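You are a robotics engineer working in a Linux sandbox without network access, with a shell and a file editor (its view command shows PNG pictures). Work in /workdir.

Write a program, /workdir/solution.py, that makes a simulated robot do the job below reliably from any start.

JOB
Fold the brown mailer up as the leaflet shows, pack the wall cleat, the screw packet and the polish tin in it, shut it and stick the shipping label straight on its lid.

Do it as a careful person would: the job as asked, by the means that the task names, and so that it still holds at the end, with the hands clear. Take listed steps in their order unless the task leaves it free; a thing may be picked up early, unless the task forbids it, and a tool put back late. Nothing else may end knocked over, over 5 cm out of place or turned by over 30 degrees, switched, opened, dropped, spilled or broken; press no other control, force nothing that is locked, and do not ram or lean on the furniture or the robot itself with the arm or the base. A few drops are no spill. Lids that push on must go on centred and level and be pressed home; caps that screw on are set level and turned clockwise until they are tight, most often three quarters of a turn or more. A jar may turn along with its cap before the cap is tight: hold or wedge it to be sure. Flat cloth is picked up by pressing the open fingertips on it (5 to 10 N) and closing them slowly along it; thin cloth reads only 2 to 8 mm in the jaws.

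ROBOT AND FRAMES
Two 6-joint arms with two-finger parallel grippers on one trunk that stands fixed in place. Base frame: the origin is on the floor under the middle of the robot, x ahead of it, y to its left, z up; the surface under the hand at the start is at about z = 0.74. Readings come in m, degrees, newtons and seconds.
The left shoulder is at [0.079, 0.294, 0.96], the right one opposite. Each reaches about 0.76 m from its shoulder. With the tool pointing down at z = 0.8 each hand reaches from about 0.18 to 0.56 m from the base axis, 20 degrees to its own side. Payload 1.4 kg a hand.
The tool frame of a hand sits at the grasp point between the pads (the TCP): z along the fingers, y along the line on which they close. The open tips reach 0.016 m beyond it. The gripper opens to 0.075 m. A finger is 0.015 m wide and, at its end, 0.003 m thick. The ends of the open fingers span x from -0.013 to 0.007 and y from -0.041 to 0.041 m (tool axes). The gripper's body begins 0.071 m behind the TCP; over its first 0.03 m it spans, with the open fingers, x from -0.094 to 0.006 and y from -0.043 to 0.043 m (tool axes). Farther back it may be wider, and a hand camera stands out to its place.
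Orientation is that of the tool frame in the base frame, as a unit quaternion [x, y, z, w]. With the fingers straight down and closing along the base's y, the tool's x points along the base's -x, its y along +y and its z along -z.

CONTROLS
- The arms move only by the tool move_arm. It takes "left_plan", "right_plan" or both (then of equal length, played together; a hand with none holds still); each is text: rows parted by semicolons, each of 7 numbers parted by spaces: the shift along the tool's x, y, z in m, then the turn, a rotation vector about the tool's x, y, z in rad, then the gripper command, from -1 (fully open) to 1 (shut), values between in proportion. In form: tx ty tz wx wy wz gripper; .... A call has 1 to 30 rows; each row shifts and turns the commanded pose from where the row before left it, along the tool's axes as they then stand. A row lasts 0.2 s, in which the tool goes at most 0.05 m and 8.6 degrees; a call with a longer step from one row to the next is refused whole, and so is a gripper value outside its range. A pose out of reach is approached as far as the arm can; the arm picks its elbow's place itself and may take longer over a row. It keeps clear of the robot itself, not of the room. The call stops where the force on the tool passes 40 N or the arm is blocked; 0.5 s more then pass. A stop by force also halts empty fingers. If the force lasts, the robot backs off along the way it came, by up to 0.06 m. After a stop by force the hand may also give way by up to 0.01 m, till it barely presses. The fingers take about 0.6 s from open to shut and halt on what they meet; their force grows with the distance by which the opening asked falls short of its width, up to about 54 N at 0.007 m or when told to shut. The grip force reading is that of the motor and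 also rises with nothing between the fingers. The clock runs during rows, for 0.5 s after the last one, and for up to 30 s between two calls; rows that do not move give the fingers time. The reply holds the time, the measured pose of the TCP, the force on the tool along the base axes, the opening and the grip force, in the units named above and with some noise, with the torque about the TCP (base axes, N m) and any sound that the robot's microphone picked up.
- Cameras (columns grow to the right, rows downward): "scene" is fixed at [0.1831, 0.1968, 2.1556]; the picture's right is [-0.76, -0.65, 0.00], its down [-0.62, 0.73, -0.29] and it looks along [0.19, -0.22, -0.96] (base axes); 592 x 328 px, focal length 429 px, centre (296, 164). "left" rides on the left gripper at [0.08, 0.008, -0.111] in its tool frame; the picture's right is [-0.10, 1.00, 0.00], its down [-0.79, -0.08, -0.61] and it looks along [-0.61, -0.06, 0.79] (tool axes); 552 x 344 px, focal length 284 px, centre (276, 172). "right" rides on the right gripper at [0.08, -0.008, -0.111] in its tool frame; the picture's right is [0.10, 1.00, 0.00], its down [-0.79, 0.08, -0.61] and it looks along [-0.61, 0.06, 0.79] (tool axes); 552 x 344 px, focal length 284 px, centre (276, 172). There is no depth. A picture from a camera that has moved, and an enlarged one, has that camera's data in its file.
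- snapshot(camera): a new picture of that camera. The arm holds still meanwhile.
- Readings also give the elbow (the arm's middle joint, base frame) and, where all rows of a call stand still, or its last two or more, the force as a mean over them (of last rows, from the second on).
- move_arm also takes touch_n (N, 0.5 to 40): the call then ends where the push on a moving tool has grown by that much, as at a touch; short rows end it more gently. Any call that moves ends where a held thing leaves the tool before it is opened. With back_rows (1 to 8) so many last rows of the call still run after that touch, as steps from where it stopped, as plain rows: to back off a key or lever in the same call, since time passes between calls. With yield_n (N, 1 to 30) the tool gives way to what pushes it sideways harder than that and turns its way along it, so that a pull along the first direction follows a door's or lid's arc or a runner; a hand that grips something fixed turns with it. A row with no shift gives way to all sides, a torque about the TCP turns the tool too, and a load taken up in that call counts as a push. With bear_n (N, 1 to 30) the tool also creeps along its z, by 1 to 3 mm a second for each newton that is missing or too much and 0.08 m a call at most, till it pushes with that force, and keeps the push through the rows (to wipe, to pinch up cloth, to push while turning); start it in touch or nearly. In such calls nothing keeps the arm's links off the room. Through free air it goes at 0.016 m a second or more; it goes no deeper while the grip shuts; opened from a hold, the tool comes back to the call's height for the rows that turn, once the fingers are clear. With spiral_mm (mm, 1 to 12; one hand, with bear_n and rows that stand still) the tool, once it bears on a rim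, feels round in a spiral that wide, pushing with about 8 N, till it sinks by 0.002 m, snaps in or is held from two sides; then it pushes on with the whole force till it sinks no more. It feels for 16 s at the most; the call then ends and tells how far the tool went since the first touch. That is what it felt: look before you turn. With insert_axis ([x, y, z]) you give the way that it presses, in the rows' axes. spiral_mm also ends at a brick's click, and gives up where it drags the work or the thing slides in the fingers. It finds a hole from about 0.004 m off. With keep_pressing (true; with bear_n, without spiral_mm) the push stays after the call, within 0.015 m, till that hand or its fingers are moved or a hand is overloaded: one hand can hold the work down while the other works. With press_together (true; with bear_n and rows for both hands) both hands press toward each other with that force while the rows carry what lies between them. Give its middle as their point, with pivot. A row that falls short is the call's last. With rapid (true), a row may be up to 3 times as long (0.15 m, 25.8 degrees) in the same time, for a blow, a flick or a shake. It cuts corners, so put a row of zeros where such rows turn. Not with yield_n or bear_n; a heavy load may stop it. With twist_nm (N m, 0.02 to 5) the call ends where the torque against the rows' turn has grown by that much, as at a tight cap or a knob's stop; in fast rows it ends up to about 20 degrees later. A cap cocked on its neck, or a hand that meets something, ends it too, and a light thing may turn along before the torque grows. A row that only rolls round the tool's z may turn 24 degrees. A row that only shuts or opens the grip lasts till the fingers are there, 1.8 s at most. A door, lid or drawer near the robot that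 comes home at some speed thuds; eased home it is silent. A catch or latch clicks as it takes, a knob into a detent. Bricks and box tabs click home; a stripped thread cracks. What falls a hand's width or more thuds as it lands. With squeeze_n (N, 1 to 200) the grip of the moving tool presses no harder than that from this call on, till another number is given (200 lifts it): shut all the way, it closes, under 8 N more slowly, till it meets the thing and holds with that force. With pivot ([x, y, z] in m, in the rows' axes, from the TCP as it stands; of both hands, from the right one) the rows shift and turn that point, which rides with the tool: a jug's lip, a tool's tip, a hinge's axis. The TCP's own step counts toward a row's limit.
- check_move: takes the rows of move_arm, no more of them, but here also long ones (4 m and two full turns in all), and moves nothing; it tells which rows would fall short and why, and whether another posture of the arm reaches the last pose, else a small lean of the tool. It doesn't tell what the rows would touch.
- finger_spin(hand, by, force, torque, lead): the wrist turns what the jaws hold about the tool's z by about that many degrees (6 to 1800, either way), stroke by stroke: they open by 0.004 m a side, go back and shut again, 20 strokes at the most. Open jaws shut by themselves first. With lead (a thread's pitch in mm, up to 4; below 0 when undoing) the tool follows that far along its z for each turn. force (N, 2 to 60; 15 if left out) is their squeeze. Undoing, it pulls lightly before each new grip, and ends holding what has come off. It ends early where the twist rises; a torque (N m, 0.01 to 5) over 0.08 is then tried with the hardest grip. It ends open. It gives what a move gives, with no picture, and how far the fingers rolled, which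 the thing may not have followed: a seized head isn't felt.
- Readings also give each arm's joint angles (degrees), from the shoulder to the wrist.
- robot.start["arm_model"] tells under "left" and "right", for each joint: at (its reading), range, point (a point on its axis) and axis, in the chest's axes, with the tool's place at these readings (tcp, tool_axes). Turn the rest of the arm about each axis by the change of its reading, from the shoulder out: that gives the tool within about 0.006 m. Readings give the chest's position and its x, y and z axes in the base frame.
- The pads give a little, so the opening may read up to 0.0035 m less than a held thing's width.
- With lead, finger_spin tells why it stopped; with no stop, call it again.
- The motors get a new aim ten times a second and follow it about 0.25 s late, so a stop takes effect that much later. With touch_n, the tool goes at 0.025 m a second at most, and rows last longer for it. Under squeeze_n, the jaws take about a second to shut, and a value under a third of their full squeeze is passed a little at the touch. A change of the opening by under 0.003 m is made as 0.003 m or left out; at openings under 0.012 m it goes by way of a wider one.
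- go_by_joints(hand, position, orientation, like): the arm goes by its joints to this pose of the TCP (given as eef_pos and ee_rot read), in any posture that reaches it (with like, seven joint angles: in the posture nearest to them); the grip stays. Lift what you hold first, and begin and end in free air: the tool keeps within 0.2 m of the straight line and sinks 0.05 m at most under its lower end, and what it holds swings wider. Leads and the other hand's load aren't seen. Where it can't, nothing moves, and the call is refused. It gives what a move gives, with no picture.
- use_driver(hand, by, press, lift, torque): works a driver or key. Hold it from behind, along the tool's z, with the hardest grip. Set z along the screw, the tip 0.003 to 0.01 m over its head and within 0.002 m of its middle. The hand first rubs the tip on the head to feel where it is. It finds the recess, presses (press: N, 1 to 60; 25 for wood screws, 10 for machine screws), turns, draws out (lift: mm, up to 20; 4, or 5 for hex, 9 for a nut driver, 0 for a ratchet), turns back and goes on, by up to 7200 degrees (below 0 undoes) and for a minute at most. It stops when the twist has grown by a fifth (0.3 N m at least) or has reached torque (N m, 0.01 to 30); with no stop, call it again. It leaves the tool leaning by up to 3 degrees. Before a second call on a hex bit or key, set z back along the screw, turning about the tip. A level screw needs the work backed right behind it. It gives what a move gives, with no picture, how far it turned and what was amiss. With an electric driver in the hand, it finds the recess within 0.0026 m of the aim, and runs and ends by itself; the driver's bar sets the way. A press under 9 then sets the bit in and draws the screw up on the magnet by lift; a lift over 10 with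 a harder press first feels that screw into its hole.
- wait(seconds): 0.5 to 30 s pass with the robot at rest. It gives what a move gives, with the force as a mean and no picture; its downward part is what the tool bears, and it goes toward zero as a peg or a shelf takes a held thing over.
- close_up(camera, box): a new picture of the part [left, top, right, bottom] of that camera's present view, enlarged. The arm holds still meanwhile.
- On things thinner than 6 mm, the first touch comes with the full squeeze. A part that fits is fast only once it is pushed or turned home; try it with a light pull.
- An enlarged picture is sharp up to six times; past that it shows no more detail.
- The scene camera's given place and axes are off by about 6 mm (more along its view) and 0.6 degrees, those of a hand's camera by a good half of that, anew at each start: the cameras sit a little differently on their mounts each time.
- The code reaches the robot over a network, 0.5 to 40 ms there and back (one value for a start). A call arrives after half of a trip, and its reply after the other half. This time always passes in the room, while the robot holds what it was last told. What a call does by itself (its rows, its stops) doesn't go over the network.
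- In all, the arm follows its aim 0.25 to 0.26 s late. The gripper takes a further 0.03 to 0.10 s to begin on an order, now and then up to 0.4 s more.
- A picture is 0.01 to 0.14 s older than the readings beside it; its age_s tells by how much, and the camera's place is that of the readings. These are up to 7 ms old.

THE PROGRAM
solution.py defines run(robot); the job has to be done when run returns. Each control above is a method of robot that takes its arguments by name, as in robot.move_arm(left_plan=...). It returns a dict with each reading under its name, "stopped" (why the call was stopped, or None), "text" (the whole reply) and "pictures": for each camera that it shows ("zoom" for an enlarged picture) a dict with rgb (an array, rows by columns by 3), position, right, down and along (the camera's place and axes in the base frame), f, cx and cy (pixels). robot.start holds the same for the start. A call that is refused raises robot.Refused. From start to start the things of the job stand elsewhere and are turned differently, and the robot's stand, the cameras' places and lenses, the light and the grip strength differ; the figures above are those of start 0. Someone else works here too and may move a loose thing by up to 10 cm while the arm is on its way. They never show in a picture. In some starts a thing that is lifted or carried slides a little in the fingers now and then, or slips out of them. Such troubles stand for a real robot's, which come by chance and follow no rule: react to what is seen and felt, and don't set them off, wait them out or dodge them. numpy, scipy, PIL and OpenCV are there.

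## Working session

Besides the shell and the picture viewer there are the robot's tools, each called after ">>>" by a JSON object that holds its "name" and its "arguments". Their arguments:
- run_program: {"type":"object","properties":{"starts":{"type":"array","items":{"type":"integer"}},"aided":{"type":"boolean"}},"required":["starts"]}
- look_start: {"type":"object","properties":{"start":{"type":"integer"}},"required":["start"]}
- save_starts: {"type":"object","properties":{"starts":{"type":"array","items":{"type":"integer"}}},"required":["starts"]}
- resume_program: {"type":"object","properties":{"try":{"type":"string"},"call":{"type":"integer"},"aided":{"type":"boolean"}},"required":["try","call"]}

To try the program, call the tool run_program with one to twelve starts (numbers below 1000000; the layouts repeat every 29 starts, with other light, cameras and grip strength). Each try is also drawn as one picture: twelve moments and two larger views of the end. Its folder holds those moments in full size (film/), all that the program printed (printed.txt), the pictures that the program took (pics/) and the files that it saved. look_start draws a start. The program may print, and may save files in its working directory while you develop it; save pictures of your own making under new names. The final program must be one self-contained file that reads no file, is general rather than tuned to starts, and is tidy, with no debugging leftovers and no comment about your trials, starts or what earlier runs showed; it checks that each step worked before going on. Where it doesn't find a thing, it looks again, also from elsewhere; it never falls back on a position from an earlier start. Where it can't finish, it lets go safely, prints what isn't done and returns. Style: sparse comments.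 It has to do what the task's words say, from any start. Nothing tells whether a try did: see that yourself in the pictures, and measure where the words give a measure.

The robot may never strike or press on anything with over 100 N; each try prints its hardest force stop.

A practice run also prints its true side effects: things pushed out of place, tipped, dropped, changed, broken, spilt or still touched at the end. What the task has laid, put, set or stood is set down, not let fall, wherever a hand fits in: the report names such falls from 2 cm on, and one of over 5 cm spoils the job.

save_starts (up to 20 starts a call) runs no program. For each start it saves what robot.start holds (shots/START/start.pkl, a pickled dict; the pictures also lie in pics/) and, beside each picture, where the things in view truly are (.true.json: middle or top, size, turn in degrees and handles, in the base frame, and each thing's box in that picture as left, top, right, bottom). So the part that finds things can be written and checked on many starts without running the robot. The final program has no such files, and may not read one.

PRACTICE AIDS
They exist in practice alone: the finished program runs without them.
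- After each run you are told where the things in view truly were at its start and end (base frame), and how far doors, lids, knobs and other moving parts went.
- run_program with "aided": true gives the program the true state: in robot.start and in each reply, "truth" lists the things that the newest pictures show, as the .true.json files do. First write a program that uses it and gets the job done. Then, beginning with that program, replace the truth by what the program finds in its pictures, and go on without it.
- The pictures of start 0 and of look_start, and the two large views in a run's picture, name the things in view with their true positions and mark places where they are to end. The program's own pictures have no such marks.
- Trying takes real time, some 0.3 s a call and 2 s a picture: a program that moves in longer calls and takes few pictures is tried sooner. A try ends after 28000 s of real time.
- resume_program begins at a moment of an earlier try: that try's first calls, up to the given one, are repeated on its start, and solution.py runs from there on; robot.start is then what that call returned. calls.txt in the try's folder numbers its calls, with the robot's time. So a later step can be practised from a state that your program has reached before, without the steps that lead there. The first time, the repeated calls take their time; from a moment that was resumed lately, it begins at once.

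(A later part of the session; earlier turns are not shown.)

```bash
cd /workdir && cat src/k_job.py src/i_shut.py
```

```text
# ---------------------------------------------------------------- the job

def is_at(mailer, place, slack=1):
    d = gap(mailer.place, place)
    return norm(d[:2]) < 0.012 * slack and abs(np.degrees(d[5])) < 3.5 * slack


class Job:
    def __init__(self, robot):
        self.rig = Rig(robot)
        self.mailer = self.stations = None

    def see(self, angles=None, *free):
        self.mailer = observe(self.rig, self.mailer.folded(angles or {}), *free)

    def attempt(self, move, *args):
        """Makes a move; if it goes wrong the hands come home, so that what has come of it can be seen."""
        try:
            move(self.rig, *args)
            return True
        except Trouble as trouble:
            print(f'Looking again, as {trouble}')
            free_hands(self.rig, self.mailer)
            return False
        finally:
            self.rig.anchor()

    def creased(self, name, angle, move, *args, free=()):
        """Folds a panel and looks whether it stays near an angle."""
        felt = self.attempt(move, self.mailer, *args)
        self.see({name: angle} if felt else {}, name, *free)
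        return abs(self.mailer.angles[name] - angle) < 20

    def crease(self, name, *args, **free):
        if not any(self.creased(name, *args, **free) for _ in range(3)):
            raise Trouble(f'the {name} does not stay folded')

    def bring(self, place, slack, *how):
        """Shoves the mailer until it lies near a place."""
        for _ in range(4):
            if is_at(self.mailer, place, slack):
                return
            count = 3 + int(norm(gap(self.mailer.place, place) * (1, 1, 0, 0, 0, 0.1)) / 0.015)
            self.attempt(shove, [blend(self.mailer.place, place, t) for t in np.linspace(0, 1, count)], *how)
            self.see()

    def look_round(self):
        rig = self.rig
        views = [View(rig.robot.start['pictures']['scene'], rig.gain['scene'])]
        rig.move({hand: [(parked(hand), JAW)] for hand in HANDS}, rest=1)
        views.append(rig.look('scene'))
        rig.bench = Bench(views)
        for _ in range(3):
            self.mailer, agrees = calibrate(rig)
            if agrees:
                break
        else:
            raise Trouble('the cameras and the arms do not agree')
        for view in views:
            view.T = rig.scene.T
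        rig.bench = Bench(views)
        locate_label(rig, self.mailer)
        travel(rig, 'right', parked('right'))
        self.stations = Stations(rig.bench)

    def lay_out(self):
        rig, stations = self.rig, self.stations
        holds = [hold for middle in (0.01, 0.06) for hold in two_holds(vec(0, middle, CARD), 0.1, range(0, 360, 20))]
        for count in range(24):
            locate_items(rig, ITEMS, self.mailer)
            self.see()
            route = blank_route(rig.bench, self.mailer.place, stations.flat)
            box = Mailer(stations.packing, FORMED)
            move = Staging(rig, self.mailer, box, route, (stations.flat, stations.folding)).next_move()
            if move:
                self.attempt(rearrange, self.mailer, *move)
            elif is_at(self.mailer, stations.flat, 1.2 + count / 20):
                return
            else:
                self.attempt(shove, route, holds)
        raise Trouble('the flat mailer does not get to where it can be folded')

    def fold_back(self):
        for hand in HANDS:
            self.crease(f'{hand} back ear', 92, crease_back_ear, hand)
        self.crease('back', 45, crease_back_wall, self.stations.folding)

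    def fold_front(self):
        holds = two_holds(EZ * CARD, 0.14, (180,)) + two_holds(vec(0, -0.02, CARD), 0.075, (180,))
        for shift, slack in ((0, 1.3), (0, 1), (-0.012, 0.6), (0.008, 0.6)):
            self.bring(shifted(self.stations.folding, EX * shift), slack, holds, self.mailer)
            if self.creased('front', 85, crease_front_wall):
                break
        else:
            raise Trouble('the front wall does not stay folded')
        for hand in HANDS:
            self.crease(f'{hand} front ear', 92, crease_front_ear, hand, free=['front'])

    def fold_sides(self):
        rig = self.rig
        right = Side(rig, self.mailer, 'right')
        pinch_ear(right, 44, (30, 38))
        swing_back_wall(right, 44, 44, 88, (30, 38))
        self.see({'back': 88}, 'back')
        roll_side_wall(rig, self.mailer, 'left')
        let_go(right)
        right.go(parked('right'))
        slide(rig, self.mailer, self.stations.last_wall, 'left')
        self.see({name: angle for name, angle in FORMED.items() if name.startswith('left')}, 'back', 'front')
        roll_side_wall(rig, self.mailer, 'right')
        let_go(Side(rig, self.mailer, 'left'))
        withdraw(rig, 'left')
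        slide(rig, self.mailer, self.stations.packing, 'right')
        let_go(Side(rig, self.mailer, 'right'), 0.04, 0.085)
        rig.go('right', parked('right'))
        self.see(FORMED, 'lid')

    def pack(self):
        rig, loose = self.rig, list(ITEMS)
        for _ in range(12):
            locate_items(rig, loose, self.mailer)
            name = loose[0]
            grasp = best_grasp(rig, name, rig.bench.items[name], self.mailer, LEANS[name])
            move = None if grasp else Staging(rig, self.mailer, self.mailer).next_move()
            if grasp:
                self.attempt(carry, name, grasp, self.mailer)
            elif move:
                self.attempt(rearrange, self.mailer, *move)
            else:
                raise Trouble(f'the {name} is out of reach')
            self.see({}, 'lid')
            if is_packed(rig, self.mailer, name):
                del loose[0], rig.bench.items[name]
            if not loose:
                return
        raise Trouble(f'the {loose[0]} does not get into the box')

    def fold_lid(self):
        rig = self.rig
        move_box(rig, self.mailer, self.stations.shutting)
        self.see({}, 'lid')
        for hand in HANDS:
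            self.crease(f'{hand} wing', 93, crease_wing, hand, free=['lid'])
        for _ in range(3):
            if self.attempt(crease_tuck, self.mailer):
                return self.see({'lid': -12, 'tuck': 84}, 'lid')
            self.see({}, 'lid')
        raise Trouble('the tuck does not get folded')

    def shut(self):
        shut_lid(self.rig, self.mailer)
        self.see({'lid': 91, 'back': 91, 'tuck': 90})

    def label(self):
        rig = self.rig
        for _ in range(5):
            label = locate_label(rig, self.mailer)
            pinch, take, lay, spot, place = plan_label(rig, label, self.mailer.place)
            dbg_note('plan', pinch.roll, pinch.lean, take, lay, heading(spot), place[:2, 3] * 1000, heading(place))
            if not is_at(self.mailer, place, 1.5):
                self.bring(place, 1, two_holds(EZ * LABEL_SPOT[2, 3], 0.075, (180,)), None, PRESSES[2:3])
            elif self.attempt(take_label, label, pinch, take):
                self.see()
                frame = self.mailer.place @ spot
                aim = aim_label(rig, pinch, lay, frame)
                if aim is not None or on_feeder(rig, label[:3, 3], self.mailer)[1] < 0.7:
                    break
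                rig.go('right', (rig.goal('right'), JAW), rest=2)
        else:
            raise Trouble('the label does not come off its feeder')
        lay_label(rig, pinch, lay, frame, frame if aim is None else aim)
        smooth_label(rig, self.mailer.place @ LABEL_SPOT)
        self.see()
        frame = self.mailer.place @ spot
        stuck, share = fit_label([rig.zoom(apply(frame, flat(rectangle(LABEL))), 0.03)], frame,
                                 vec(0.012, 0.012, 0.0005, 0.002, 0.002, 0.08), (14, 8, 4, 2, 1.5))
        dbg_note('stuck', round(share, 2), gap(frame, stuck)[:3] * 1000, np.degrees(gap(frame, stuck)[3:]))
        if share < 0.5 or abs(np.degrees(gap(frame, stuck)[5])) > 5:
            raise Trouble('the label does not lie straight on the lid')


STEPS = (Job.look_round, Job.lay_out, Job.fold_back, Job.fold_front, Job.fold_sides, Job.pack, Job.fold_lid, Job.shut, Job.label)


# ---------------------------------------------------------------- shutting

def grip_front(side):
    R = side.facing(40, 0, 88)
    side.go((side.tip(R, 130, -75, 130), 0.04), side.tip(R, 85, -66, 95))
    side.go(side.tip(R, 50, -65.6, 45), step=0.02, rest=1)
    side.go((side.tip(R, 50, -65.6, 45), 0), rest=4)
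    expect_layers(side, 1, 'the front wall')


def crease_tuck(rig, mailer):
    """Holds the tuck and swings the lid back under it, which folds it further than the wrist could."""
    side, other = Side(rig, mailer, 'right'), Side(rig, mailer, 'left')
    grip_front(other)
    anchor = rig.goal('left')

    def pinch(lid, tuck, u=24, y=287, jaw=0):
        bent = Side(rig, mailer.folded({'lid': lid, 'tuck': tuck}), 'right')
        return astride(bent, 'tuck', u, y, 1.5 + jaw / 2, 1.5 - jaw / 2, 35)

    def bend(*stages):
        pushes = [mailer.way(0, cosd(lid), sind(lid)) * force for lid, _, force in stages]
        rig.move({'right': [rig.arm['right'].pushing(pinch(*stage[:2])[0], push) for stage, push in zip(stages, pushes)],
                  'left': [rig.arm['left'].pushing(anchor, -push) for push in pushes]}, step=0.01, swing=5, rest=1)
        dbl(stages[-1], side, other)

    start = max(mailer.angles['lid'], 0) + 2, mailer.angles['tuck']
    side.go(pinch(*start, 135, 305, 55))
    side.go(pinch(*start, 70, 292, 55), pinch(*start, jaw=55), step=0.025, rest=1)
    side.go(pinch(*start), rest=4)
    expect_layers(side, 1, 'the tuck')
    bend((-5, 25, 0), (-12, 55, 1.5), (-22, 85, 2.5))
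    bend((-35, 105, 3), (-45, 125, 3.5))
    bend((-52, 135, 4), (-57, 140, 4))
    rig.pause(SETTING)
    expect_layers(side, 1, 'the tuck')
    bend((-45, 127, 2), (-30, 110, 1), (-15, 95, 0), (-3, 84, -0.5))
    rig.pause(4)
    side.go(pinch(-3, 84, jaw=22), rest=2)
    side.go(pinch(-3, 84, 55, 342, 22), step=0.02)
    let_go(other, 0.035, 0.07)
    rig.move({hand: [parked(hand)] for hand in HANDS})


def shut_lid(rig, mailer):
    """The left hand brings the lid down from behind; the right one blocks the box, then keeps the tuck in."""
    left, right = Side(rig, mailer, 'left'), Side(rig, mailer, 'right')
    extra = {hand: np.zeros(3) for hand in HANDS}
    held = {}

    def on_lid(lid, force, r=88):
        R = left.facing(np.interp(lid, (-20, 50), (32, 36)), np.interp(lid, (-20, 50), (8, -8)), 88)
        T = tool(R, mailer.folded({'lid': lid}).at(-10, 134.5 + r, -3, 'lid'))
        return T, mailer.way(0, -cosd(lid), -sind(lid)) * force

    def in_front(y, z, force=0, u=0):
        return right.tip(right.facing(3, 44, 88), u, y, z), mailer.way(0, force)

    def follow(**paths):
        """Plays the paths, then makes up for what the soft wrists give."""
        for _ in range(3):
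            rig.move({hand: [shifted(rig.arm[hand].pushing(*stage), extra[hand]) for stage in path]
                      for hand, path in paths.items()}, step=0.008, rest=2)
            held.update({hand: path[-1] for hand, path in paths.items()})
            off = {hand: apply(T, TIP) - apply(rig.where(hand), TIP) for hand, (T, _) in held.items()}
            if max(map(norm, off.values())) < 4 * MM:
                break
            for hand in held:
                extra[hand] += 0.8 * off[hand]
            paths = {hand: [stage] for hand, stage in held.items()}
        dbl('', right, left, extra)

    start = on_lid(-40, 0, 100)[0]
    rig.move({'left': [(shifted(start, mailer.way(-140, -20, 40) * MM), 0), shifted(start, EZ * 0.02), start],
              'right': [(in_front(-90, 130, u=160)[0], 0), in_front(-88, 90)[0], in_front(-77, 50, u=-8)[0]]}, rest=1)
    follow(left=[on_lid(-20, 0, 105), on_lid(0, 1, 105), on_lid(20, 1.5, 100), on_lid(35, 2, 94), on_lid(52, 2.5)],
           right=[in_front(-70, 47, 0, -8), in_front(-70, 47, 0.5, -8), in_front(-70, 47, 1.5, -8)])
    rig.pause(5)
    follow(right=[in_front(-80, 58), in_front(-95, 85), in_front(-95, 120), in_front(-72, 158)])
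    follow(right=[in_front(-60, 135), in_front(-48, 112, 3)])
    follow(left=[on_lid(63, 3)], right=[in_front(-54, 92, 3)])
    follow(left=[on_lid(76, 3)], right=[in_front(-62, 85, 1.5)])
    right.go(in_front(-85, 105, u=45)[0], step=0.012)
    left.go(*[shifted(rig.arm['left'].pushing(*on_lid(*stage)), extra['left']) for stage in ((83, 4), (92, 8))], step=0.006)
    withdraw(rig, 'right')
    rig.pause(SETTING)
    dbl('', right, left, extra)
    withdraw(rig, 'left')
```

```bash
cd /workdir && cat src/h_pack.py src/j_label.py
```

```text
# ---------------------------------------------------------------- sliding, carrying and packing

SURE = 0.75  # how well a shape must fit for an item to count as found
PRESSES = ((15, 0), (27, 0), (39, 0), (39, 90))  # lean and roll; leaning more, the pads would not touch
BERTHS = {'wall cleat': (0, 36, 90, 21), 'screw packet': (-44, -14, 90, 0), 'polish tin': (38, -25, 0, 0)}


def following(rig, hand, points, mailer, presses):
    """The longest run of poses, all leaning alike, that puts a hand's shut fingers on these points; and its merit."""
    best = ([], 0)
    for yaw, (lean, roll) in itertools.product((-20, -50, 10), presses):
        poses = [tool(leaning(SIDE[hand] * yaw, lean) @ turn(EZ, SIDE[hand] * roll), point, CORNER) for point in points]
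        rooms = list(itertools.takewhile(lambda room: room > 7, (rig.ease(hand, T, mailer, 0) for T in poses)))
        merit = min(rooms + [36]) / 12 - lean / 30 - abs(roll) / 90
        if len(rooms) + merit > len(best[0]) + best[1]:
            best = (poses[:len(rooms)], merit)
    return best


def shove(rig, route, holds, mailer=None, presses=PRESSES, force=4):
    """Presses fingertips on a thing and slides it along as much of a route as they can follow.

    Each of the holds names a spot on the thing for one hand or for both; the best one is used."""
    best = (-np.inf, None)
    for hold in holds:
        paths, merits = zip(*[following(rig, hand, [apply(T, spot) for T in route], mailer, presses)
                              for hand, spot in hold.items()])
        stages = list(itertools.takewhile(lambda poses: len(poses) == 1 or apart(rig, *poses) > 30, zip(*paths)))
        score = len(stages) + min(merits) - (100 * norm(hold['left'][:2]) if len(hold) == 1 else 0)
        if len(stages) > 1 and score > best[0]:
            best = (score, dict(zip(hold, zip(*stages))))
    paths = best[1]
    if paths is None:
        raise Trouble('no hand reaches the thing to slide it')

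    def dragging(hand, A, B):
        way = unit(B[:3, 3] - A[:3, 3] - EZ * 0.2 * MM)
        return shifted(rig.arm[hand].pushing(shifted(B, way * 5 * MM), force * (0.9 * way - EZ), CORNER), EZ * extra[hand][2])

    extra = {}
    for hand, path in paths.items():
        travel(rig, hand, shifted(path[0], EZ * 0.04), mailer, 0)
        extra[hand] = settle(rig, hand, shifted(path[0], EZ * 0.008), 0)
    rig.move({hand: [shifted(path[0], extra[hand])] for hand, path in paths.items()}, step=0.005)
    for _ in range(5):
        rig.move({hand: [shifted(rig.arm[hand].pushing(path[0], -EZ * force, CORNER), extra[hand])]
                  for hand, path in paths.items()}, step=0.005, rest=2)
        light = [hand for hand in paths if rig.force(hand)[2] < force + 1.5]
        if not light:
            break
        for hand in light:
            extra[hand] -= EZ * 1.5 * MM
    dbg_note('shove', len(paths['left']), len(route), *[((apply(rig.where(h), TIP) - apply(p[0], TIP)) * 1000, rig.force(h), round(np.degrees(np.arccos(-p[0][2, 2]))), extra[h] * 1000) for h, p in paths.items()])
    rig.move({hand: [dragging(hand, A, B) for A, B in zip(path, path[1:])] for hand, path in paths.items()}, step=0.011, rest=1)
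    dbg_note('  end', *[((apply(rig.where(h), TIP) - apply(p[-1], TIP)) * 1000, rig.force(h)) for h, p in paths.items()], route[len(paths['left']) - 1][:2, 3] * 1000, heading(route[len(paths['left']) - 1]))
    rig.move({hand: [shifted(rig.where(hand), EZ * 0.06)] for hand in paths}, step=0.015)
    for hand in paths:
        travel(rig, hand, parked(hand), mailer, JAW)


def two_holds(middle, reach, angles):
    return [{hand: middle + SIDE[hand] * reach * vec(cosd(a), sind(a), 0) for hand in HANDS} for a in angles]


def move_box(rig, mailer, place):
    side = Side(rig, mailer, 'right')
    grip_wall(side)
    slide(rig, mailer, place, 'right')
    let_go(side, 0.04, 0.085)
    side.go(parked('right'))


def locate_items(rig, names, mailer):
    """Finds items from above or with the left hand's camera, which moves on while one stays hidden."""
    bench, missing = rig.bench, list(names)
    for aside in (vec(0, 0, 0), vec(-0.01, -0.14, 0.01), vec(0.07, 0.04, 0), vec(-0.06, 0.02, 0)):
        travel(rig, 'left', shifted(parked('left'), aside), mailer, JAW)
        views = [rig.look('left'), rig.look('scene')]
        for name in list(missing):
            place, fit = max((find_item(view, name, bench) for view in views), key=lambda found: found[1])
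            dbg_item(rig, name, place, fit)
            if fit > SURE:
                bench.items[name] = place
                missing.remove(name)
        if not missing:
            return
    raise Trouble(f'the {missing[0]} is not to be seen')


def pick(rig, name, T, mailer):
    """Grips an item with the left hand, whose pose T is set right by a last look and returned."""
    arm, width, place = rig.arm['left'], ITEMS[name][0] * MM, rig.bench.items[name]
    travel(rig, 'left', shifted(T, EZ * 0.07 + T[:3, 0] * 0.025), mailer, JAW)
    seen, fit = find_item(rig.look('left'), name, rig.bench)
    dbg_item(rig, name, seen, fit)
    if fit < SURE or norm(seen[:3, 3] - place[:3, 3]) > 0.015:
        raise Trouble(f'the {name} is no longer where it was')
    twist = 0 if name == 'polish tin' else wrap(heading(seen) - heading(place), 180)
    T = tool(turn(EZ, twist) @ T[:3, :3], seen[:3, 3] + EZ * MM)
    rig.go('left', (shifted(T, EZ * 0.025), width + 0.02), step=0.02, rest=1)
    rig.go('left', arm.pushing(T, -EZ * 2), step=0.008, rest=1)
    dbg_note('low', (apply(rig.where('left'), TIP) - apply(T, TIP)) * 1000, rig.force('left'))
    if apply(rig.where('left'), TIP)[2] > TABLE + 0.008:
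        raise Trouble(f'the fingers do not get down round the {name}')
    rig.go('left', (rig.goal('left'), 0), rest=6, squeeze_n=30)
    dbg_note('held', rig.width('left') * 1000)
    if not is_held(rig, name):
        raise Trouble(f'the {name} is not in the fingers')
    rig.laden = True
    return T


def is_held(rig, name):
    return rig.grip['left'] == 1 and -8 < rig.width('left') / MM - ITEMS[name][0] < 3


def set_down(rig, name, T, mailer):
    travel(rig, 'left', shifted(T, EZ * 0.035), mailer)
    extra = settle(rig, 'left', shifted(T, EZ * 0.012), 0, 3 * MM)
    rig.go('left', shifted(T, extra + EZ * 2 * MM), step=0.005, rest=1)
    dbg_note('set', (apply(rig.where('left'), TIP) - apply(T, TIP)) * 1000, rig.force('left'))
    rig.laden = False
    rig.go('left', (rig.goal('left'), ITEMS[name][0] * MM + 0.016), rest=3, squeeze_n=200)
    rig.go('left', shifted(T, extra + EZ * 0.06), step=0.015)


def carry(rig, name, grasp, mailer, goal=None):
    """Takes an item to a place on the table or, with no place given, into the box; failing that, back."""
    T = pick(rig, name, grasp[0], mailer)
    try:
        rig.go('left', shifted(T, EZ * 0.01), shifted(T, EZ * 0.035), step=0.012)
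        if goal is None:
            put_in(rig, mailer, name, grasp[1])
        else:
            set_down(rig, name, tool(leaning(heading(goal) - 90, grasp[1]), goal[:3, 3] + EZ * MM), mailer)
    except Trouble:
        if is_held(rig, name):
            rig.go('left', shifted(rig.where('left'), EZ * (0.03 if goal is not None else 0.09)), step=0.015)
            set_down(rig, name, T, mailer)
        raise


def rearrange(rig, mailer, name, grasp, goal):
    """Carries an item to a place or, with no grasp, drags it by some shifts."""
    dbg_note('stage', name, goal[:2, 3] * 1000 if grasp else goal[-1] * 1000)
    if grasp:
        carry(rig, name, grasp, mailer, goal)
    else:
        route = [shifted(rig.bench.items[name], shift) for shift in [np.zeros(3)] + goal]
        spots = np.vstack([np.zeros(3), 0.7 * footprint(name, np.eye(4))[::2]]) + EZ * THICK
        shove(rig, route, [{'left': spot} for spot in spots], mailer)


def put_in(rig, mailer, name, lean):
    x, y, yaw, tilt = BERTHS[name]
    level = mailer.place[:3, :3] @ leaning(90 - yaw, lean)
    R = turn(mailer.way(1, 0), tilt) @ level
    width = ITEMS[name][0]

    def raised(z):
        return tool(R, mailer.at(x, y - z * np.tan(np.radians(tilt)), 3 + z + width / 2 * sind(tilt)))

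    gate, rim = tool(level, mailer.at(-250, -20, 120)), shifted(raised(105), mailer.way(-70, -10) * MM)
    travel(rig, 'left', gate, mailer)
    rig.go('left', rim, raised(95), step=0.03, rest=1)
    extra = settle(rig, 'left', raised(28), 0)
    rig.go('left', shifted(raised(2), extra), step=0.007, rest=1)
    dbg_note('down', tipat(rig, mailer, 'left'), rig.force('left'), extra * 1000, rig.width('left') * 1000)
    rig.laden = False
    rig.go('left', (shifted(raised(2), extra), (width + 6 + tilt / 4) * MM), rest=3, squeeze_n=200)
    rig.go('left', shifted(raised(25), extra), step=0.01)
    rig.go('left', raised(95), rim, gate, step=0.03)
    travel(rig, 'left', parked('left'), mailer, JAW)


def share_in_box(view, mailer, name):
    """How much of an item's face the camera sees on the box's floor."""
    step = 2 * MM
    floor = apply(mailer.place, grid((-0.095, -0.062), (0.095, 0.062), step, THICK))
    area = cv2.contourArea(np.float32(item_outline(name)[:, :2]))
    return view.sample(np.float32(item_mask(view, name)), view.project(floor), 0).sum() * step ** 2 / area


def is_packed(rig, mailer, name):
    share = share_in_box(rig.zoom(rim_points(mailer)[RIM_PANEL == 0], 0.04), mailer, name)
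    dbg_note('in box', name, round(share, 2))
    return share > 0.3


# ---------------------------------------------------------------- labelling

LABEL_SPOT = pose(None, vec(20, 0, 69.5) * MM)
FOLD = -16.7  # where the label's free end bends (mm from its middle)


class Pinch:
    """How the right hand holds the label's near end: its roll and sideways lean, and how deep the jaws take it (mm)."""

    def __init__(self, roll, lean):
        self.roll, self.lean, self.depth = roll, lean, 15

    def at(self, frame, slope, y, z, off=0):
        """The pose with the fingers sloping down toward a label's far end, their tips off mm above a place."""
        R = frame[:3, :3] @ turn(EX, 90 - slope) @ turn(EY, self.lean) @ turn(EZ, self.roll) @ axes(-EZ, -EY)
        place = vec(np.clip(0.8 * self.lean, -28, 28), y + off * sind(slope), z + off * cosd(slope))
        return tool(R, apply(frame, place * MM))

    def lifting(self, label, slope):
        """Poses and jaw widths with which the lower finger lifts the label's free end until the jaws hold it."""
        wide = min((self.depth * sind(slope) + 10) / max(cosd(slope), 0.3) + 2, 72)
        bias, path = 3 * cosd(slope), []
        for angle, jaw, off in [(0, wide, -12), (0, wide, 0)] + [
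                (slope * t, np.interp(t, (0.4, 1), (wide, 12)), bias) for t in np.linspace(0.125, 1, 8)] + [
                (slope, jaw, 0.8 * bias) for jaw in (8, 4, 0)]:
            y, z = vec(FOLD, 0) + (50 + FOLD) * vec(-cosd(angle), sind(angle)) + self.depth * vec(cosd(slope), -sind(slope))
            path.append((self.at(label, slope, y, z, off + jaw / 2), jaw * MM))
        return path

    def bowed(self, frame, slope, share):
        """The pose that holds the label with its far end down, from flat (0) to just touching (1)."""
        low, free = vec(50 - FOLD, 0) + (50 + FOLD - self.depth) * vec(cosd(slope), sind(slope)), 100 - self.depth
        angle = np.interp(share, (0, 1), (np.degrees(np.arctan2(low[1], low[0])) + 2, hanging(slope)))
        reach = np.interp(share, (0, 0.5, 1), (norm(low), 0.3 * norm(low) + 0.7 * free, free))
        return self.at(frame, slope, 50 - reach * cosd(angle), reach * sind(angle))

    def leaving(self, frame, slope):
        return [self.at(frame, slope, y, z) for y, z in ((-42, 13), (-56, 10), (-70, 14), (-80, 45))]


def hanging(slope):
    return slope + 6 * cosd(slope)


def thumb(rig, frame, right):
    """The roomiest pose in which the left hand holds the laid label down beside the right hand, and its room."""
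    options = [tool(leaning(yaw, lean), apply(frame, vec(x, 28, 0) * MM), CORNER)
               for yaw in range(-120, 1, 20) for lean in (25, 40) for x in (0, -20, 20)]
    rooms = [min(rig.ease('left', T, None, 0), apart(rig, T, right) - 10, 30) for T in options]
    return options[int(np.argmax(rooms))], max(rooms)


def plan_label(rig, label, box):
    """Chooses the pinch, the slopes to take and to lay the label at, its frame on the lid and the box's place."""
    def room(T, jaw, spare=0):
        return min(rig.ease('right', T, None, jaw) + spare, 3 * rig.arm['right'].room(T))

    takes = []
    for roll, lean, slope in itertools.product((90, -90), (0, 20, -20, -40, -60), (35, 45, 55, 65, 75, 85)):
        pinch = Pinch(roll, lean)
        least = min(*[room(T, jaw, 12) for T, jaw in pinch.lifting(label, slope)[::3]],
                    room(shifted(pinch.bowed(label, slope, 1), EZ * 0.05), 0))
        if least > 9:
            takes.append((abs(slope - 42) + abs(lean) / 2 + 3 * max(22 - least, 0), pinch, slope))
    places = [(0, box)] + [(25 + abs(yaw + 90) / 4 + 100 * abs(y), on_table(x, box[1, 3] + y, yaw))
                           for x in (0.38, 0.43) for y in (0, -0.05) for yaw in (-90, -70, -50, -110)]
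    lays = [(cost + abs(slope - 45) + flip / 4, slope, LABEL_SPOT @ pose(turn(EZ, flip)), place)
            for cost, place in places for slope in (45, 55, 65, 75) for flip in (0, 180)]
    for (_, pinch, take), (_, lay, spot, place) in sorted(itertools.product(takes, lays), key=lambda p: p[0][0] + p[1][0]):
        frame = place @ spot
        low = pinch.bowed(frame, lay, 0)
        poses = [low, shifted(pinch.bowed(frame, lay, 1), EZ * 0.05)] + pinch.leaving(frame, lay)
        if all(room(T, 0.008) > 20 for T in poses) and thumb(rig, frame, low)[1] > 15:
            return pinch, take, lay, spot, place
    raise Trouble('the right hand cannot reach the label')


def take_label(rig, label, pinch, slope):
    """Peels the label off its feeder."""
    path = pinch.lifting(label, slope)
    first, jaw = path[0]
    travel(rig, 'right', shifted(first, EZ * 0.04 - first[:3, 2] * 0.04), None, jaw)
    rig.go('right', shifted(first, -first[:3, 2] * 0.025), step=0.02, rest=1)
    extra = settle(rig, 'right', first, jaw, 1.5 * MM)
    dbg_label(rig, 'ready', label)
    path = [(shifted(T, extra), jaw) for T, jaw in path]
    rig.go('right', *path[1:6], step=0.003, rest=2)
    rig.go('right', *path[6:10], step=0.003, rest=2)
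    try:
        rig.go('right', *path[10:], step=0.003, rest=2)
    except Trouble:
        rig.go('right', (rig.goal('right'), 0), rest=3)
    dbg_label(rig, 'pinched', label)
    rig.go('right', *[shifted(pinch.bowed(label, slope, share), extra) for share in (0.25, 0.5, 0.75, 1)], step=0.004, rest=1)
    rig.go('right', shifted(rig.goal('right'), EZ * 0.05), step=0.015)


def label_in_hand(rig, pinch, slope, frame):
    """The label's pose as it hangs from the right hand over a frame, or None where it is not seen."""
    hand, nominal = rig.where('right'), pinch.bowed(frame, slope, 1)
    R = frame[:3, :3] @ turn(EX, -hanging(slope))
    guess = hand @ inv(nominal) @ tool(R, apply(frame, EY * 0.05), EY * 0.05)
    for look in (lambda: rig.zoom(apply(guess, flat(rectangle(LABEL))), 0.04), lambda: rig.look('left')):
        label, share = fit_label([look()], guess, vec(0.008, 0.012, 0.0015, 0.04, 0.02, 0.06), (14, 8, 4, 2, 1.5))
        dbg_note('in hand', round(share, 2), gap(guess, label)[:3] * 1000, np.degrees(gap(guess, label)[3:]))
        if share > 0.55:
            return label
    return None


def aim_label(rig, pinch, slope, frame):
    """Holds the label over a frame and sees how it hangs: the frame to steer by, or None where it does not show."""
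    hover = shifted(pinch.bowed(frame, slope, 1), EZ * 0.02)
    travel(rig, 'right', shifted(hover, EZ * 0.03))
    settle(rig, 'right', hover, 0, MM)
    label = label_in_hand(rig, pinch, slope, frame)
    if label is None:
        return None
    held = inv(rig.where('right')) @ label
    pinch.depth = np.clip(50 + apply(inv(held), TIP)[1] / MM, 8, 30)
    lands = inv(frame) @ pinch.bowed(frame, slope, 1) @ held
    aim = frame @ tool(turn(EZ, -heading(lands)), EY * 0.05, apply(lands, EY * 0.05) * (1, 1, 0))
    dbg_note('aim', pinch.depth, gap(frame, aim)[:3] * 1000, np.degrees(gap(frame, aim)[3:]))
    return aim


def lay_label(rig, pinch, slope, frame, aim):
    """Rolls the held label on to the lid from its far edge, holds it down and slides the fingers out."""
    travel(rig, 'right', shifted(pinch.bowed(aim, slope, 1), EZ * 0.025))
    extra = settle(rig, 'right', shifted(pinch.bowed(aim, slope, 1), EZ * 0.012), 0, MM)
    rig.go('right', *[shifted(pinch.bowed(aim, slope, share), extra) for share in np.linspace(1, 0, 7)], step=0.004, rest=1)
    dbg_label(rig, 'laid', frame)
    T, _ = thumb(rig, frame, rig.where('right'))
    travel(rig, 'left', shifted(T, EZ * 0.02 - T[:3, 2] * 0.04), None, 0)
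    rig.go('left', shifted(T, EZ * 0.012), step=0.015)
    rig.go('left', rig.arm['left'].pushing(T, -EZ * 6), step=0.005, rest=3)
    dbg_note('thumb', apply(inv(frame), apply(rig.where('left'), TIP)) * 1000, rig.force('left'))
    rig.go('right', (rig.goal('right'), 0.008), rest=3)
    rig.go('right', *[shifted(T, extra) for T in pinch.leaving(aim, slope)], step=0.004, rest=1)
    dbg_label(rig, 'left', frame)
    rig.go('left', shifted(T, EZ * 0.03), step=0.01)
    travel(rig, 'right', parked('right'), None, JAW)


def smooth_label(rig, frame):
    """Presses the label down all over."""
    R = leaning(-50, 20)
    spots = [tool(R, apply(frame, vec(x * side, y, 0) * MM), CORNER) for y, side in ((33, 1), (0, -1), (-36, 1)) for x in (-30, 0, 30)]
    travel(rig, 'left', shifted(spots[0], EZ * 0.03), None, 0)
    for T in spots:
        above = shifted(T, EZ * 0.012)
        rig.go('left', above, rig.arm['left'].pushing(T, -EZ * 7), step=0.008, rest=2)
        dbg_note('press', apply(inv(frame), apply(rig.where('left'), TIP)) * 1000, rig.force('left'))
        rig.go('left', above, step=0.01)
    rig.go('left', shifted(rig.goal('left'), EZ * 0.04))
    travel(rig, 'left', parked('left'), None, JAW)
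```

```bash
cd /workdir && cat src/x_dev.py src/x_base.py src/x1.py; cat tools/show.sh tools/reach.py tools/build.py tools/sub.py; ls runs | tail -15; ls runs/083_start28
```

```text
# ---- dev harness
import pickle, base64, traceback, builtins
np.set_printoptions(precision=1, suppress=True, linewidth=200)
LOGF = None; ROBOT = None
def print(*a, **k):
    builtins.print(*a, **k, **({'file': LOGF, 'flush': True} if LOGF else {}))
class Counter:
    def __init__(s, robot, n=0):
        global ROBOT, LOGF
        s._r = robot; s.n = n; s.start = robot.start; s.Refused = robot.Refused; s.truth = {}; s.views = []; ROBOT = s; LOGF = open('log.txt', 'w')
    def __getattr__(s, name):
        f = getattr(s._r, name)
        def g(**kw):
            s.n += 1
            r = f(**kw)
            for t in r.get('truth', []) or []:
                s.truth[t['name']] = t; t['call'] = s.n
            for l in r.get('text', '').split('\n'):
                if any(w in l for w in ('click', 'thud', 'heard', 'crack')): print('  [%d] HEARD %s' % (s.n, l))
            if r.get('stopped'): print('  [%d] STOPPED %s' % (s.n, r['stopped']))
            return r
        return g
def plain(v):
    if isinstance(v, (Mailer, Stations, Bench)): return ('OBJ', type(v).__name__, vars(v))
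    return v
def unplain(v):
    return mk(globals()[v[1]], v[2]) if isinstance(v, tuple) and len(v) == 3 and isinstance(v[0], str) and v[0] == 'OBJ' else v
def save(name, rig, **more):
    r = rig.robot
    st = dict(aim=rig.aim, grip=rig.grip, reply={k: v for k, v in rig.reply.items() if k not in ('pictures', 'arm_model')}, arm={h: vars(a) for h, a in rig.arm.items()},
              scene={k: v for k, v in vars(rig.scene).items() if k in ('camera', 'f', 'centre', 'given', 'T', 'size')})
    st['extra'] = {k: plain(v) for k, v in vars(rig).items() if k not in ('robot', 'aim', 'grip', 'reply', 'arm', 'scene')}
    pickle.dump((r.n, st, {k: plain(v) for k, v in more.items()}), open('ck_%s.pkl' % name, 'wb'))
    print('CK', name, r.n, 't', rig.reply['time_s'])
def restore(robot):
    n, st, more = pickle.loads(base64.b64decode(STATE))
    rig = mk(Rig, dict(aim=st['aim'], grip=st['grip'], reply=st['reply'], arm={h: mk(Arm, a) for h, a in st['arm'].items()}, scene=mk(View, st['scene']), **{k: unplain(v) for k, v in st['extra'].items()}))
    rig.robot = Counter(robot, n) if robot else None
    for a in rig.arm.values(): vars(a).setdefault('shift', EZ * vars(a).get('lift', 0))
    for k, v in dict(laden=False, clicks=0, halted=set()).items(): vars(rig).setdefault(k, v)
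    return rig, {k: unplain(v) for k, v in more.items()}
def mk(c, d):
    o = c.__new__(c); vars(o).update(d); return o
SHORT = lambda n: n.replace('brown mailer ', '').replace('left ', 'L').replace('right ', 'R').replace(' wall', '').replace('wall ', '').replace('lid wing', 'wing').replace(' flap', '').replace('back ear', 'be').replace('front ear', 'fe')
def fresh(k=1): return {n: t for n, t in ROBOT.truth.items() if t['call'] > ROBOT.n - k}
def truth_line(T):
    m = T.get('brown mailer')
    return '%s %s' % (m and '(%.0f %.0f %.0f %s)' % (m['centre'][0] * 1000, m['centre'][1] * 1000, m['yaw'], m['tilt']), ' '.join('%s=%.0f' % (SHORT(k), t['now']) for k, t in sorted(T.items()) if 'now' in t and abs(t['now']) > 2))
def tipat(rig, m, h, point=TIP):
    return apply(inv(m.place), apply(rig.where(h), point)) * 1000
def short(v):
    if isinstance(v, (float, np.floating)): return '%.2f' % v if abs(v) < 2 else '%.1f' % v
    if isinstance(v, tuple): return ' '.join(map(short, v))
    return str(v)
def dbg_note(*a): print('[%d]' % ROBOT.n, *map(short, a))
def dbg_travel(hand, room):
    if room < 20: dbg_note('tight travel', hand, room)
def dbg_seen(rig, m, share, free):
    dbg_note('seen', m.place[:2, 3] * 1000, heading(m.place), share, *['%s=%.0f' % (SHORT(k), m.angles[k]) for k in free], '|', truth_line(fresh()))
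def dbg_item(rig, name, place, fit):
    t = fresh(2).get(name)
    dbg_note(' ', name[-6:], fit, place is not None and (place[:2, 3] * 1000, round(heading(place))), '|', t and (vec(*t['centre']) * 1000, t['yaw']))
CAMS = ()
def dbg_label(rig, tag, frame):
    for c in CAMS: rig.look(c)
    t = fresh(len(CAMS)).get('shipping label')
    dbg_note(tag, apply(inv(frame), apply(rig.where('right'), TIP)) * 1000, rig.force('right'), rig.width('right') * 1000, t and (vec(*t['centre']) * 1000, t['yaw'], t['tilt']))
SHOW = None
def dbg(tag, side, cam=None):
    rig, h = side.rig, side.hand
    look = CAMS and (SHOW is None or tag.split()[0] in SHOW)
    if look:
        for c in CAMS: rig.look(h if c == 'hand' else c)
    dbg_note(' ', tag, h[0], tipat(rig, side.mailer, h) * (side.s, 1, 1), rig.force(h), 'w%.1f' % (rig.width(h) * 1000), truth_line(fresh(len(CAMS))) if look else '')
def dbl(tag, side, other, extra=None):
    rig = side.rig
    for c in CAMS: rig.look('right' if c == 'hand' else c)
    dbg_note(' ', tag, tipat(rig, side.mailer, 'right'), tipat(rig, side.mailer, 'left'), *[side.mailer.place[:3, :3].T @ extra[h] * 1000 for h in HANDS[::-1] if extra], truth_line(fresh(len(CAMS))) if CAMS else '')
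def dev_run(robot, last=99):
    if 'STATE' in globals():
        rig, st = restore(robot); first = st.pop('k'); job = mk(Job, dict(st, rig=rig))
    else:
        job, first = Job(Counter(robot)), 0
    for k, step in list(enumerate(STEPS))[first:last]:
        try: step(job)
        except Exception as e:
            print(traceback.format_exc()[-900:])
            builtins.print('FAILED', step.__name__, ROBOT.n, repr(e)[:200])
            for c in ('scene', 'left', 'right'): job.rig.look(c)
            print(truth_line(fresh(3)))
            return
        save(str(k + 1), job.rig, k=k + 1, **{n: v for n, v in vars(job).items() if n != 'rig'})
    builtins.print('DONE', ROBOT.n)
LOG=[]
_play=Rig.play
def _logged(self,tracks,**o):
    try: _play(self,tracks,**o)
    finally:
        LOG.append((self.robot.n,{h:self.aim[h].copy() for h in HANDS},{k:v for k,v in self.reply.items() if k not in('pictures','arm_model','truth')},o))
        pickle.dump(LOG,open('log.pkl','wb'))
Rig.play=_logged
import numpy as np, cv2, pickle
from scipy.spatial.transform import Rotation as Rot
np.set_printoptions(precision=4,suppress=True,linewidth=200)
def rv(R): return Rot.from_matrix(R).as_rotvec()
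def rm(v): return Rot.from_rotvec(v).as_matrix()
def unit(v): v=np.asarray(v,float); return v/np.linalg.norm(v)
def frame(z,x):
    z=unit(z); x=np.asarray(x,float); x=unit(x-z*(x@z)); return np.c_[x,np.cross(z,x),z]
DOWN=frame([0,0,-1],[-1,0,0])
class Bot:
    def __init__(s,robot):
        s.r=robot; s.last=robot.start
        s.cmd={h:s.pose(h) for h in('left','right')}; s.g={'left':-1,'right':-1}
    def pose(s,h): return np.array(s.last[h+'_eef_pos']),Rot.from_quat(s.last[h+'_ee_rot']).as_matrix()
    def go(s,v=0.04,w=0.13,**kw):
        tg={h:kw.pop(h) for h in('left','right') if h in kw}
        n=1
        for h,t in tg.items():
            p,R=s.cmd[h]; n=max(n,int(np.ceil(np.linalg.norm(t[0]-p)/v)),int(np.ceil(np.linalg.norm(rv(R.T@t[1]))/w)))
        rows={}
        for h,t in tg.items():
            p,R=s.cmd[h]; dr=rv(R.T@t[1])/n; dp=(np.array(t[0])-p)/n; rr=[]
            if len(t)>2: s.g[h]=t[2]
            for k in range(n):
                rr.append(' '.join('%.6f'%x for x in [*(R.T@dp),*dr,s.g[h]])); R=R@rm(dr)
            rows[h]=rr; s.cmd[h]=(np.array(t[0],float),t[1])
        for k in range(0,n,30):
            s.last=s.r.move_arm(**{h+'_plan':';'.join(r[k:k+30]) for h,r in rows.items()},**kw)
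        if s.last['stopped']: print('STOP',s.last['stopped'])
        return s.last
    def rep(s,h,tag=''):
        p,R=s.pose(h); print(tag,h,'t',s.last['time_s'],'p',p,'err mm',(p-s.cmd[h][0])*1000,'deg',np.degrees(rv(R@s.cmd[h][1].T)).round(2),'F',s.last[h+'_contact_force'])
def run(robot):
    dev_run(robot)
#!/bin/bash
# show.sh run [grep pattern]
grep -v '^ *File\|^    \|\^^\|sight \|^Traceback' runs/$1*/log.txt | grep -E "${2:-.}" | cut -c1-${3:-210}
exec(open('/workdir/tools/lib.py').read())
expect_layers=lambda *a:None
class Quick(Dry):
    def play(s,tracks,**o):
        s.n+=1
        for k in range(max(map(len,tracks.values()))):
            for h,t in tracks.items():
                s.aim[h]=t[k][0]; r=s.arm[h].room(t[k][0])
                if r<s.worst.get(h,(99,))[0]:
                    q=np.degrees(s.arm[h].inverse(t[k][0])[0]); lim=np.degrees(s.arm[h].limits); d=np.r_[q-lim[:,0],lim[:,1]-q]; j=int(d.argmin())
                    s.worst[h]=(r,s.n,('-+'[j//6]+str(j%6)) if abs(d[j]-r)<0.01 else 'far')
        s.clicks+=1
D=Quick(); D.clicks=0
def dry(f):
    D.aim={h:parked(h) for h in HANDS}; D.grip=dict.fromkeys(HANDS,-1.0); D.worst={}; D.n=0; f(D)
    return ' '.join('%s%3.0f@%-2d%-3s'%(h[0],*D.worst[h]) for h in HANDS if h in D.worst)
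EARS={'left back ear':90,'right back ear':90}
UP=EARS|{'back':45,'front':85}
LIDDED=FORMED|{'left wing':93,'right wing':93}
F=Dry(quiet=True); F.clicks=0
_p=Dry.play
def _play2(s,tracks,**o):
    before=dict(s.worst); _p(s,tracks,**o); s.clicks=getattr(s,'clicks',0)+1
    for k,v in s.worst.items():
        if v!=before.get(k): s.at[k]=s.n
Dry.play=_play2
def full(f,m=None,skip=(),lim=26):
    F.aim={h:parked(h) for h in HANDS}; F.grip=dict.fromkeys(HANDS,-1.0); F.worst={}; F.at={}; F.n=0; F.m=m; F.skip=skip; f(F)
    return ' '.join('%s=%.0f@%d'%(k,v,F.at[k]) for k,v in F.worst.items() if v<(12.5 if 'room' in k else lim))
Flap.beyond=lambda s:-3
import sys,glob,base64,os
os.chdir('/workdir')
src=''.join(open(f).read() for f in sorted(glob.glob('src/[a-w]_*.py')))+open('src/x_dev.py').read()
if len(sys.argv)>2:
    b=open(sys.argv[2],'rb').read(); src+='STATE=%r\n'%base64.b64encode(b).decode()
    import pickletools
    for op,arg,_ in pickletools.genops(b):
        if op.name.startswith('BININT'): print('resume call',arg); break
src+=open(sys.argv[1]).read()
compile(src,'solution.py','exec'); open('solution.py','w').write(src)
def sub(p,*pairs):
    p='/workdir/src/'+p; s=open(p).read()
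    for a,b in pairs:
        assert s.count(a)==1,(p,a,s.count(a)); s=s.replace(a,b)
    open(p,'w').write(s)
def between(p,a,b,new):
    p='/workdir/src/'+p; s=open(p).read(); i=s.index(a); j=s.index(b,i) if b else len(s)
    open(p,'w').write(s[:i]+new+s[j:])
082_start23
082_start8
082_start9
083_start0
083_start1
083_start14
083_start17
083_start2
083_start20
083_start23
083_start28
083_start3
083_start4
083_start6
083_start9
calls.txt
ck_1.pkl
ck_2.pkl
ck_3.pkl
ck_4.pkl
ck_5.pkl
ck_6.pkl
ck_7.pkl
film
film.png
log.pkl
log.txt
pics
printed.txt
solution.py
```

```bash
cd /workdir && tail -32 runs/083_start28/log.txt | cut -c1-220; echo; grep -A14 'CK 7' runs/083_start3/log.txt | cut -c1-220; ls runs/083_start28/pics | tail -8; ls runs/083_start28/film
```

```text
[331]   shut r [ 64.6  63.6 140.9] [-1.2 -2.1  0.9] w5.9 
[333]   free r [161.9  50.8 180. ] [ 4.3 -1.5 -0.5] w56.1 
[338] seen [377.9  22.4] -89.4 0.61 Rwing=87 lid=2 | (377 21 -89 0) Linner=98 Lwing=92 Louter=90 Ltop=82 Rinner=98 Rwing=93 Router=90 Rtop=82
[345]   -22 85 2.5 [ 25.2  97.2 203. ] [-49.3 -65.6  46.7] 
[346]   -45 125 3.5 [ 27.5 137.3 166.3] [-48.8 -65.7  47.1] 
[347]   -57 140 4 [ 26.2 153.9 141.4] [-48.1 -65.6  48.2] 
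[349]   -3 84 -0.50 [ 25.3  55.1 204.2] [-48.3 -65.   47.2] 
[356] seen [379.1  21.4] -88.8 0.61 lid=-16 | (378 20 -88 0) Linner=98 Lwing=92 Louter=90 Ltop=82 Rbe=90 Rinner=98 Rwing=92 Router=90 Rtop=82
CK 7 356 t 661.2
[359]    [ -9.1 -66.7  46.5] [-12.3  -1.7 128.3] [-1.3 -6.   0.8] [2.  2.5 0.7] 
[362]    [ -0.6 -71.6 158.2] [-10.5   0.7 128. ] [-1.3 -4.4  4.2] [3.8 4.9 1.5] 
[364]    [ -0.2 -47.  112.7] [ -9.4   1.6 129.1] [-2.5 -7.6 -2.5] [4.  5.3 2.9] 
[365]    [ -0.5 -52.6  90.6] [ -9.2  -6.3 117.7] [-2.5 -7.6 -2.5] [4.  5.3 2.9] 
  [367] STOPPED stopped in row 4 (left hand): the force on the tool passed its limit at 43 N (the readings are from after the stop); the commanded pose is now the measured one
85, 1.5)])
    ~~~~~~^^^^^^^^^^^^^^^^^^^^^^^^^^^^^^^^^^^^^^^^^^^^^^^^^^^^^^
  File "solution.py", line 1816, in follow
    rig.move({hand: [shifted(rig.arm[hand].pushing(*stage), extra[hand]) for stage in path]
    ~~~~~~~~^^^^^^^^^^^^^^^^^^^^^^^^^^^^^^^^^^^^^^^^^^^^^^^^^^^^^^^^^^^^^^^^^^^^^^^^^^^^^^^
              for hand, path in paths.items()}, step=0.008, rest=2)
              ^^^^^^^^^^^^^^^^^^^^^^^^^^^^^^^^^^^^^^^^^^^^^^^^^^^^^
  File "solution.py", line 802, in move
    self.play(tracks, **options)
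    ~~~~~~~~~^^^^^^^^^^^^^^^^^^^
  File "solution.py", line 2282, in _logged
    try: _play(self,tracks,**o)
         ~~~~~^^^^^^^^^^^^^^^^^
  File "solution.py", line 827, in play
    raise Trouble(stopped)
<run_path>.Trouble: stopped in row 4 (left hand): the force on the tool passed its limit at 43 N (the readings are from after the stop); the commanded pose is now the measured one

(386 16 -88 0) back=90 front=87 Linner=98 Lwing=92 Louter=90 Ltop=82 lid=63 Rwing=92 Rtop=82 tuck=95

CK 7 562 t 932.1
[564]    [ -8.9 -69.4  49.8] [-11.1   4.3 127.7] [0. 0. 0.] [0. 0. 0.] 
[566]    [ -1.2 -71.1 159.7] [-11.2   4.1 126.9] [0. 0. 0.] [0. 0. 0.] 
[568]    [ -0.5 -46.7 113.9] [-11.    2.5 126.8] [-1.2 -1.3 -4.3] [ 1.4 -1.2  2.6] 
[569]    [ -0.5 -53.4  93.7] [-10.9  -7.6 113.6] [-1.2 -1.3 -4.3] [ 1.4 -1.2  2.6] 
[570]    [ -0.9 -63.5  82.6] [-10.8 -14.8  96.8] [-1.2 -1.3 -4.3] [ 1.4 -1.2  2.6] 
[574]    [ 313.6 -122.8  222.4] [-11.2 -18.8  70.1] [-1.2 -1.3 -4.3] [ 1.4 -1.2  2.6] 
[578] seen [378.8  -0.6] -86.4 0.36 | (378 2 -86 0) Lbe=90 Linner=99 Lwing=92 Louter=90 Ltop=80 lid=91 Rbe=90 Rfe=90 Rinner=98 Rwing=93 Router=90 Rtop=81
CK 8 578 t 979.8
[581] label 1.00 [ 432.4 -474.4  815. ] [ 432.5 -474.7  814.6] -102.9 [-0.3  3.7] [0.434, -0.47, 0.815]
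[581] plan 90 0 45 45 0.00 [378.8  -0.6] -86.4
[585] ready [ -0.3 -36.2  -7.6] [-1.   1.8  3. ] 31.0 None
[588] pinched [  1.2 -27.1  15.3] [1.  0.1 2. ] 0.20 None
[593] seen [378.4  -0.6] -86.5 0.33 | (378 2 -86 0) back=91 front=89 Lbe=90 Linner=99 Lwing=92 Louter=90 Ltop=80 lid=91 Rinner=98 Router=90 Rtop=81 tuck=89
[598] in hand 0.92 [-1.2  6.9 -5.1] [-1.4 -1.  -0.9]
404_zoom.json
404_zoom.png
416_scene.json
416_scene.png
417_left.json
417_left.png
418_right.json
418_right.png
00_0s.png
01_28s.png
02_68s.png
03_97s.png
04_133s.png
05_181s.png
06_284s.png
07_391s.png
08_460s.png
09_503s.png
10_626s.png
11_692s.png
```

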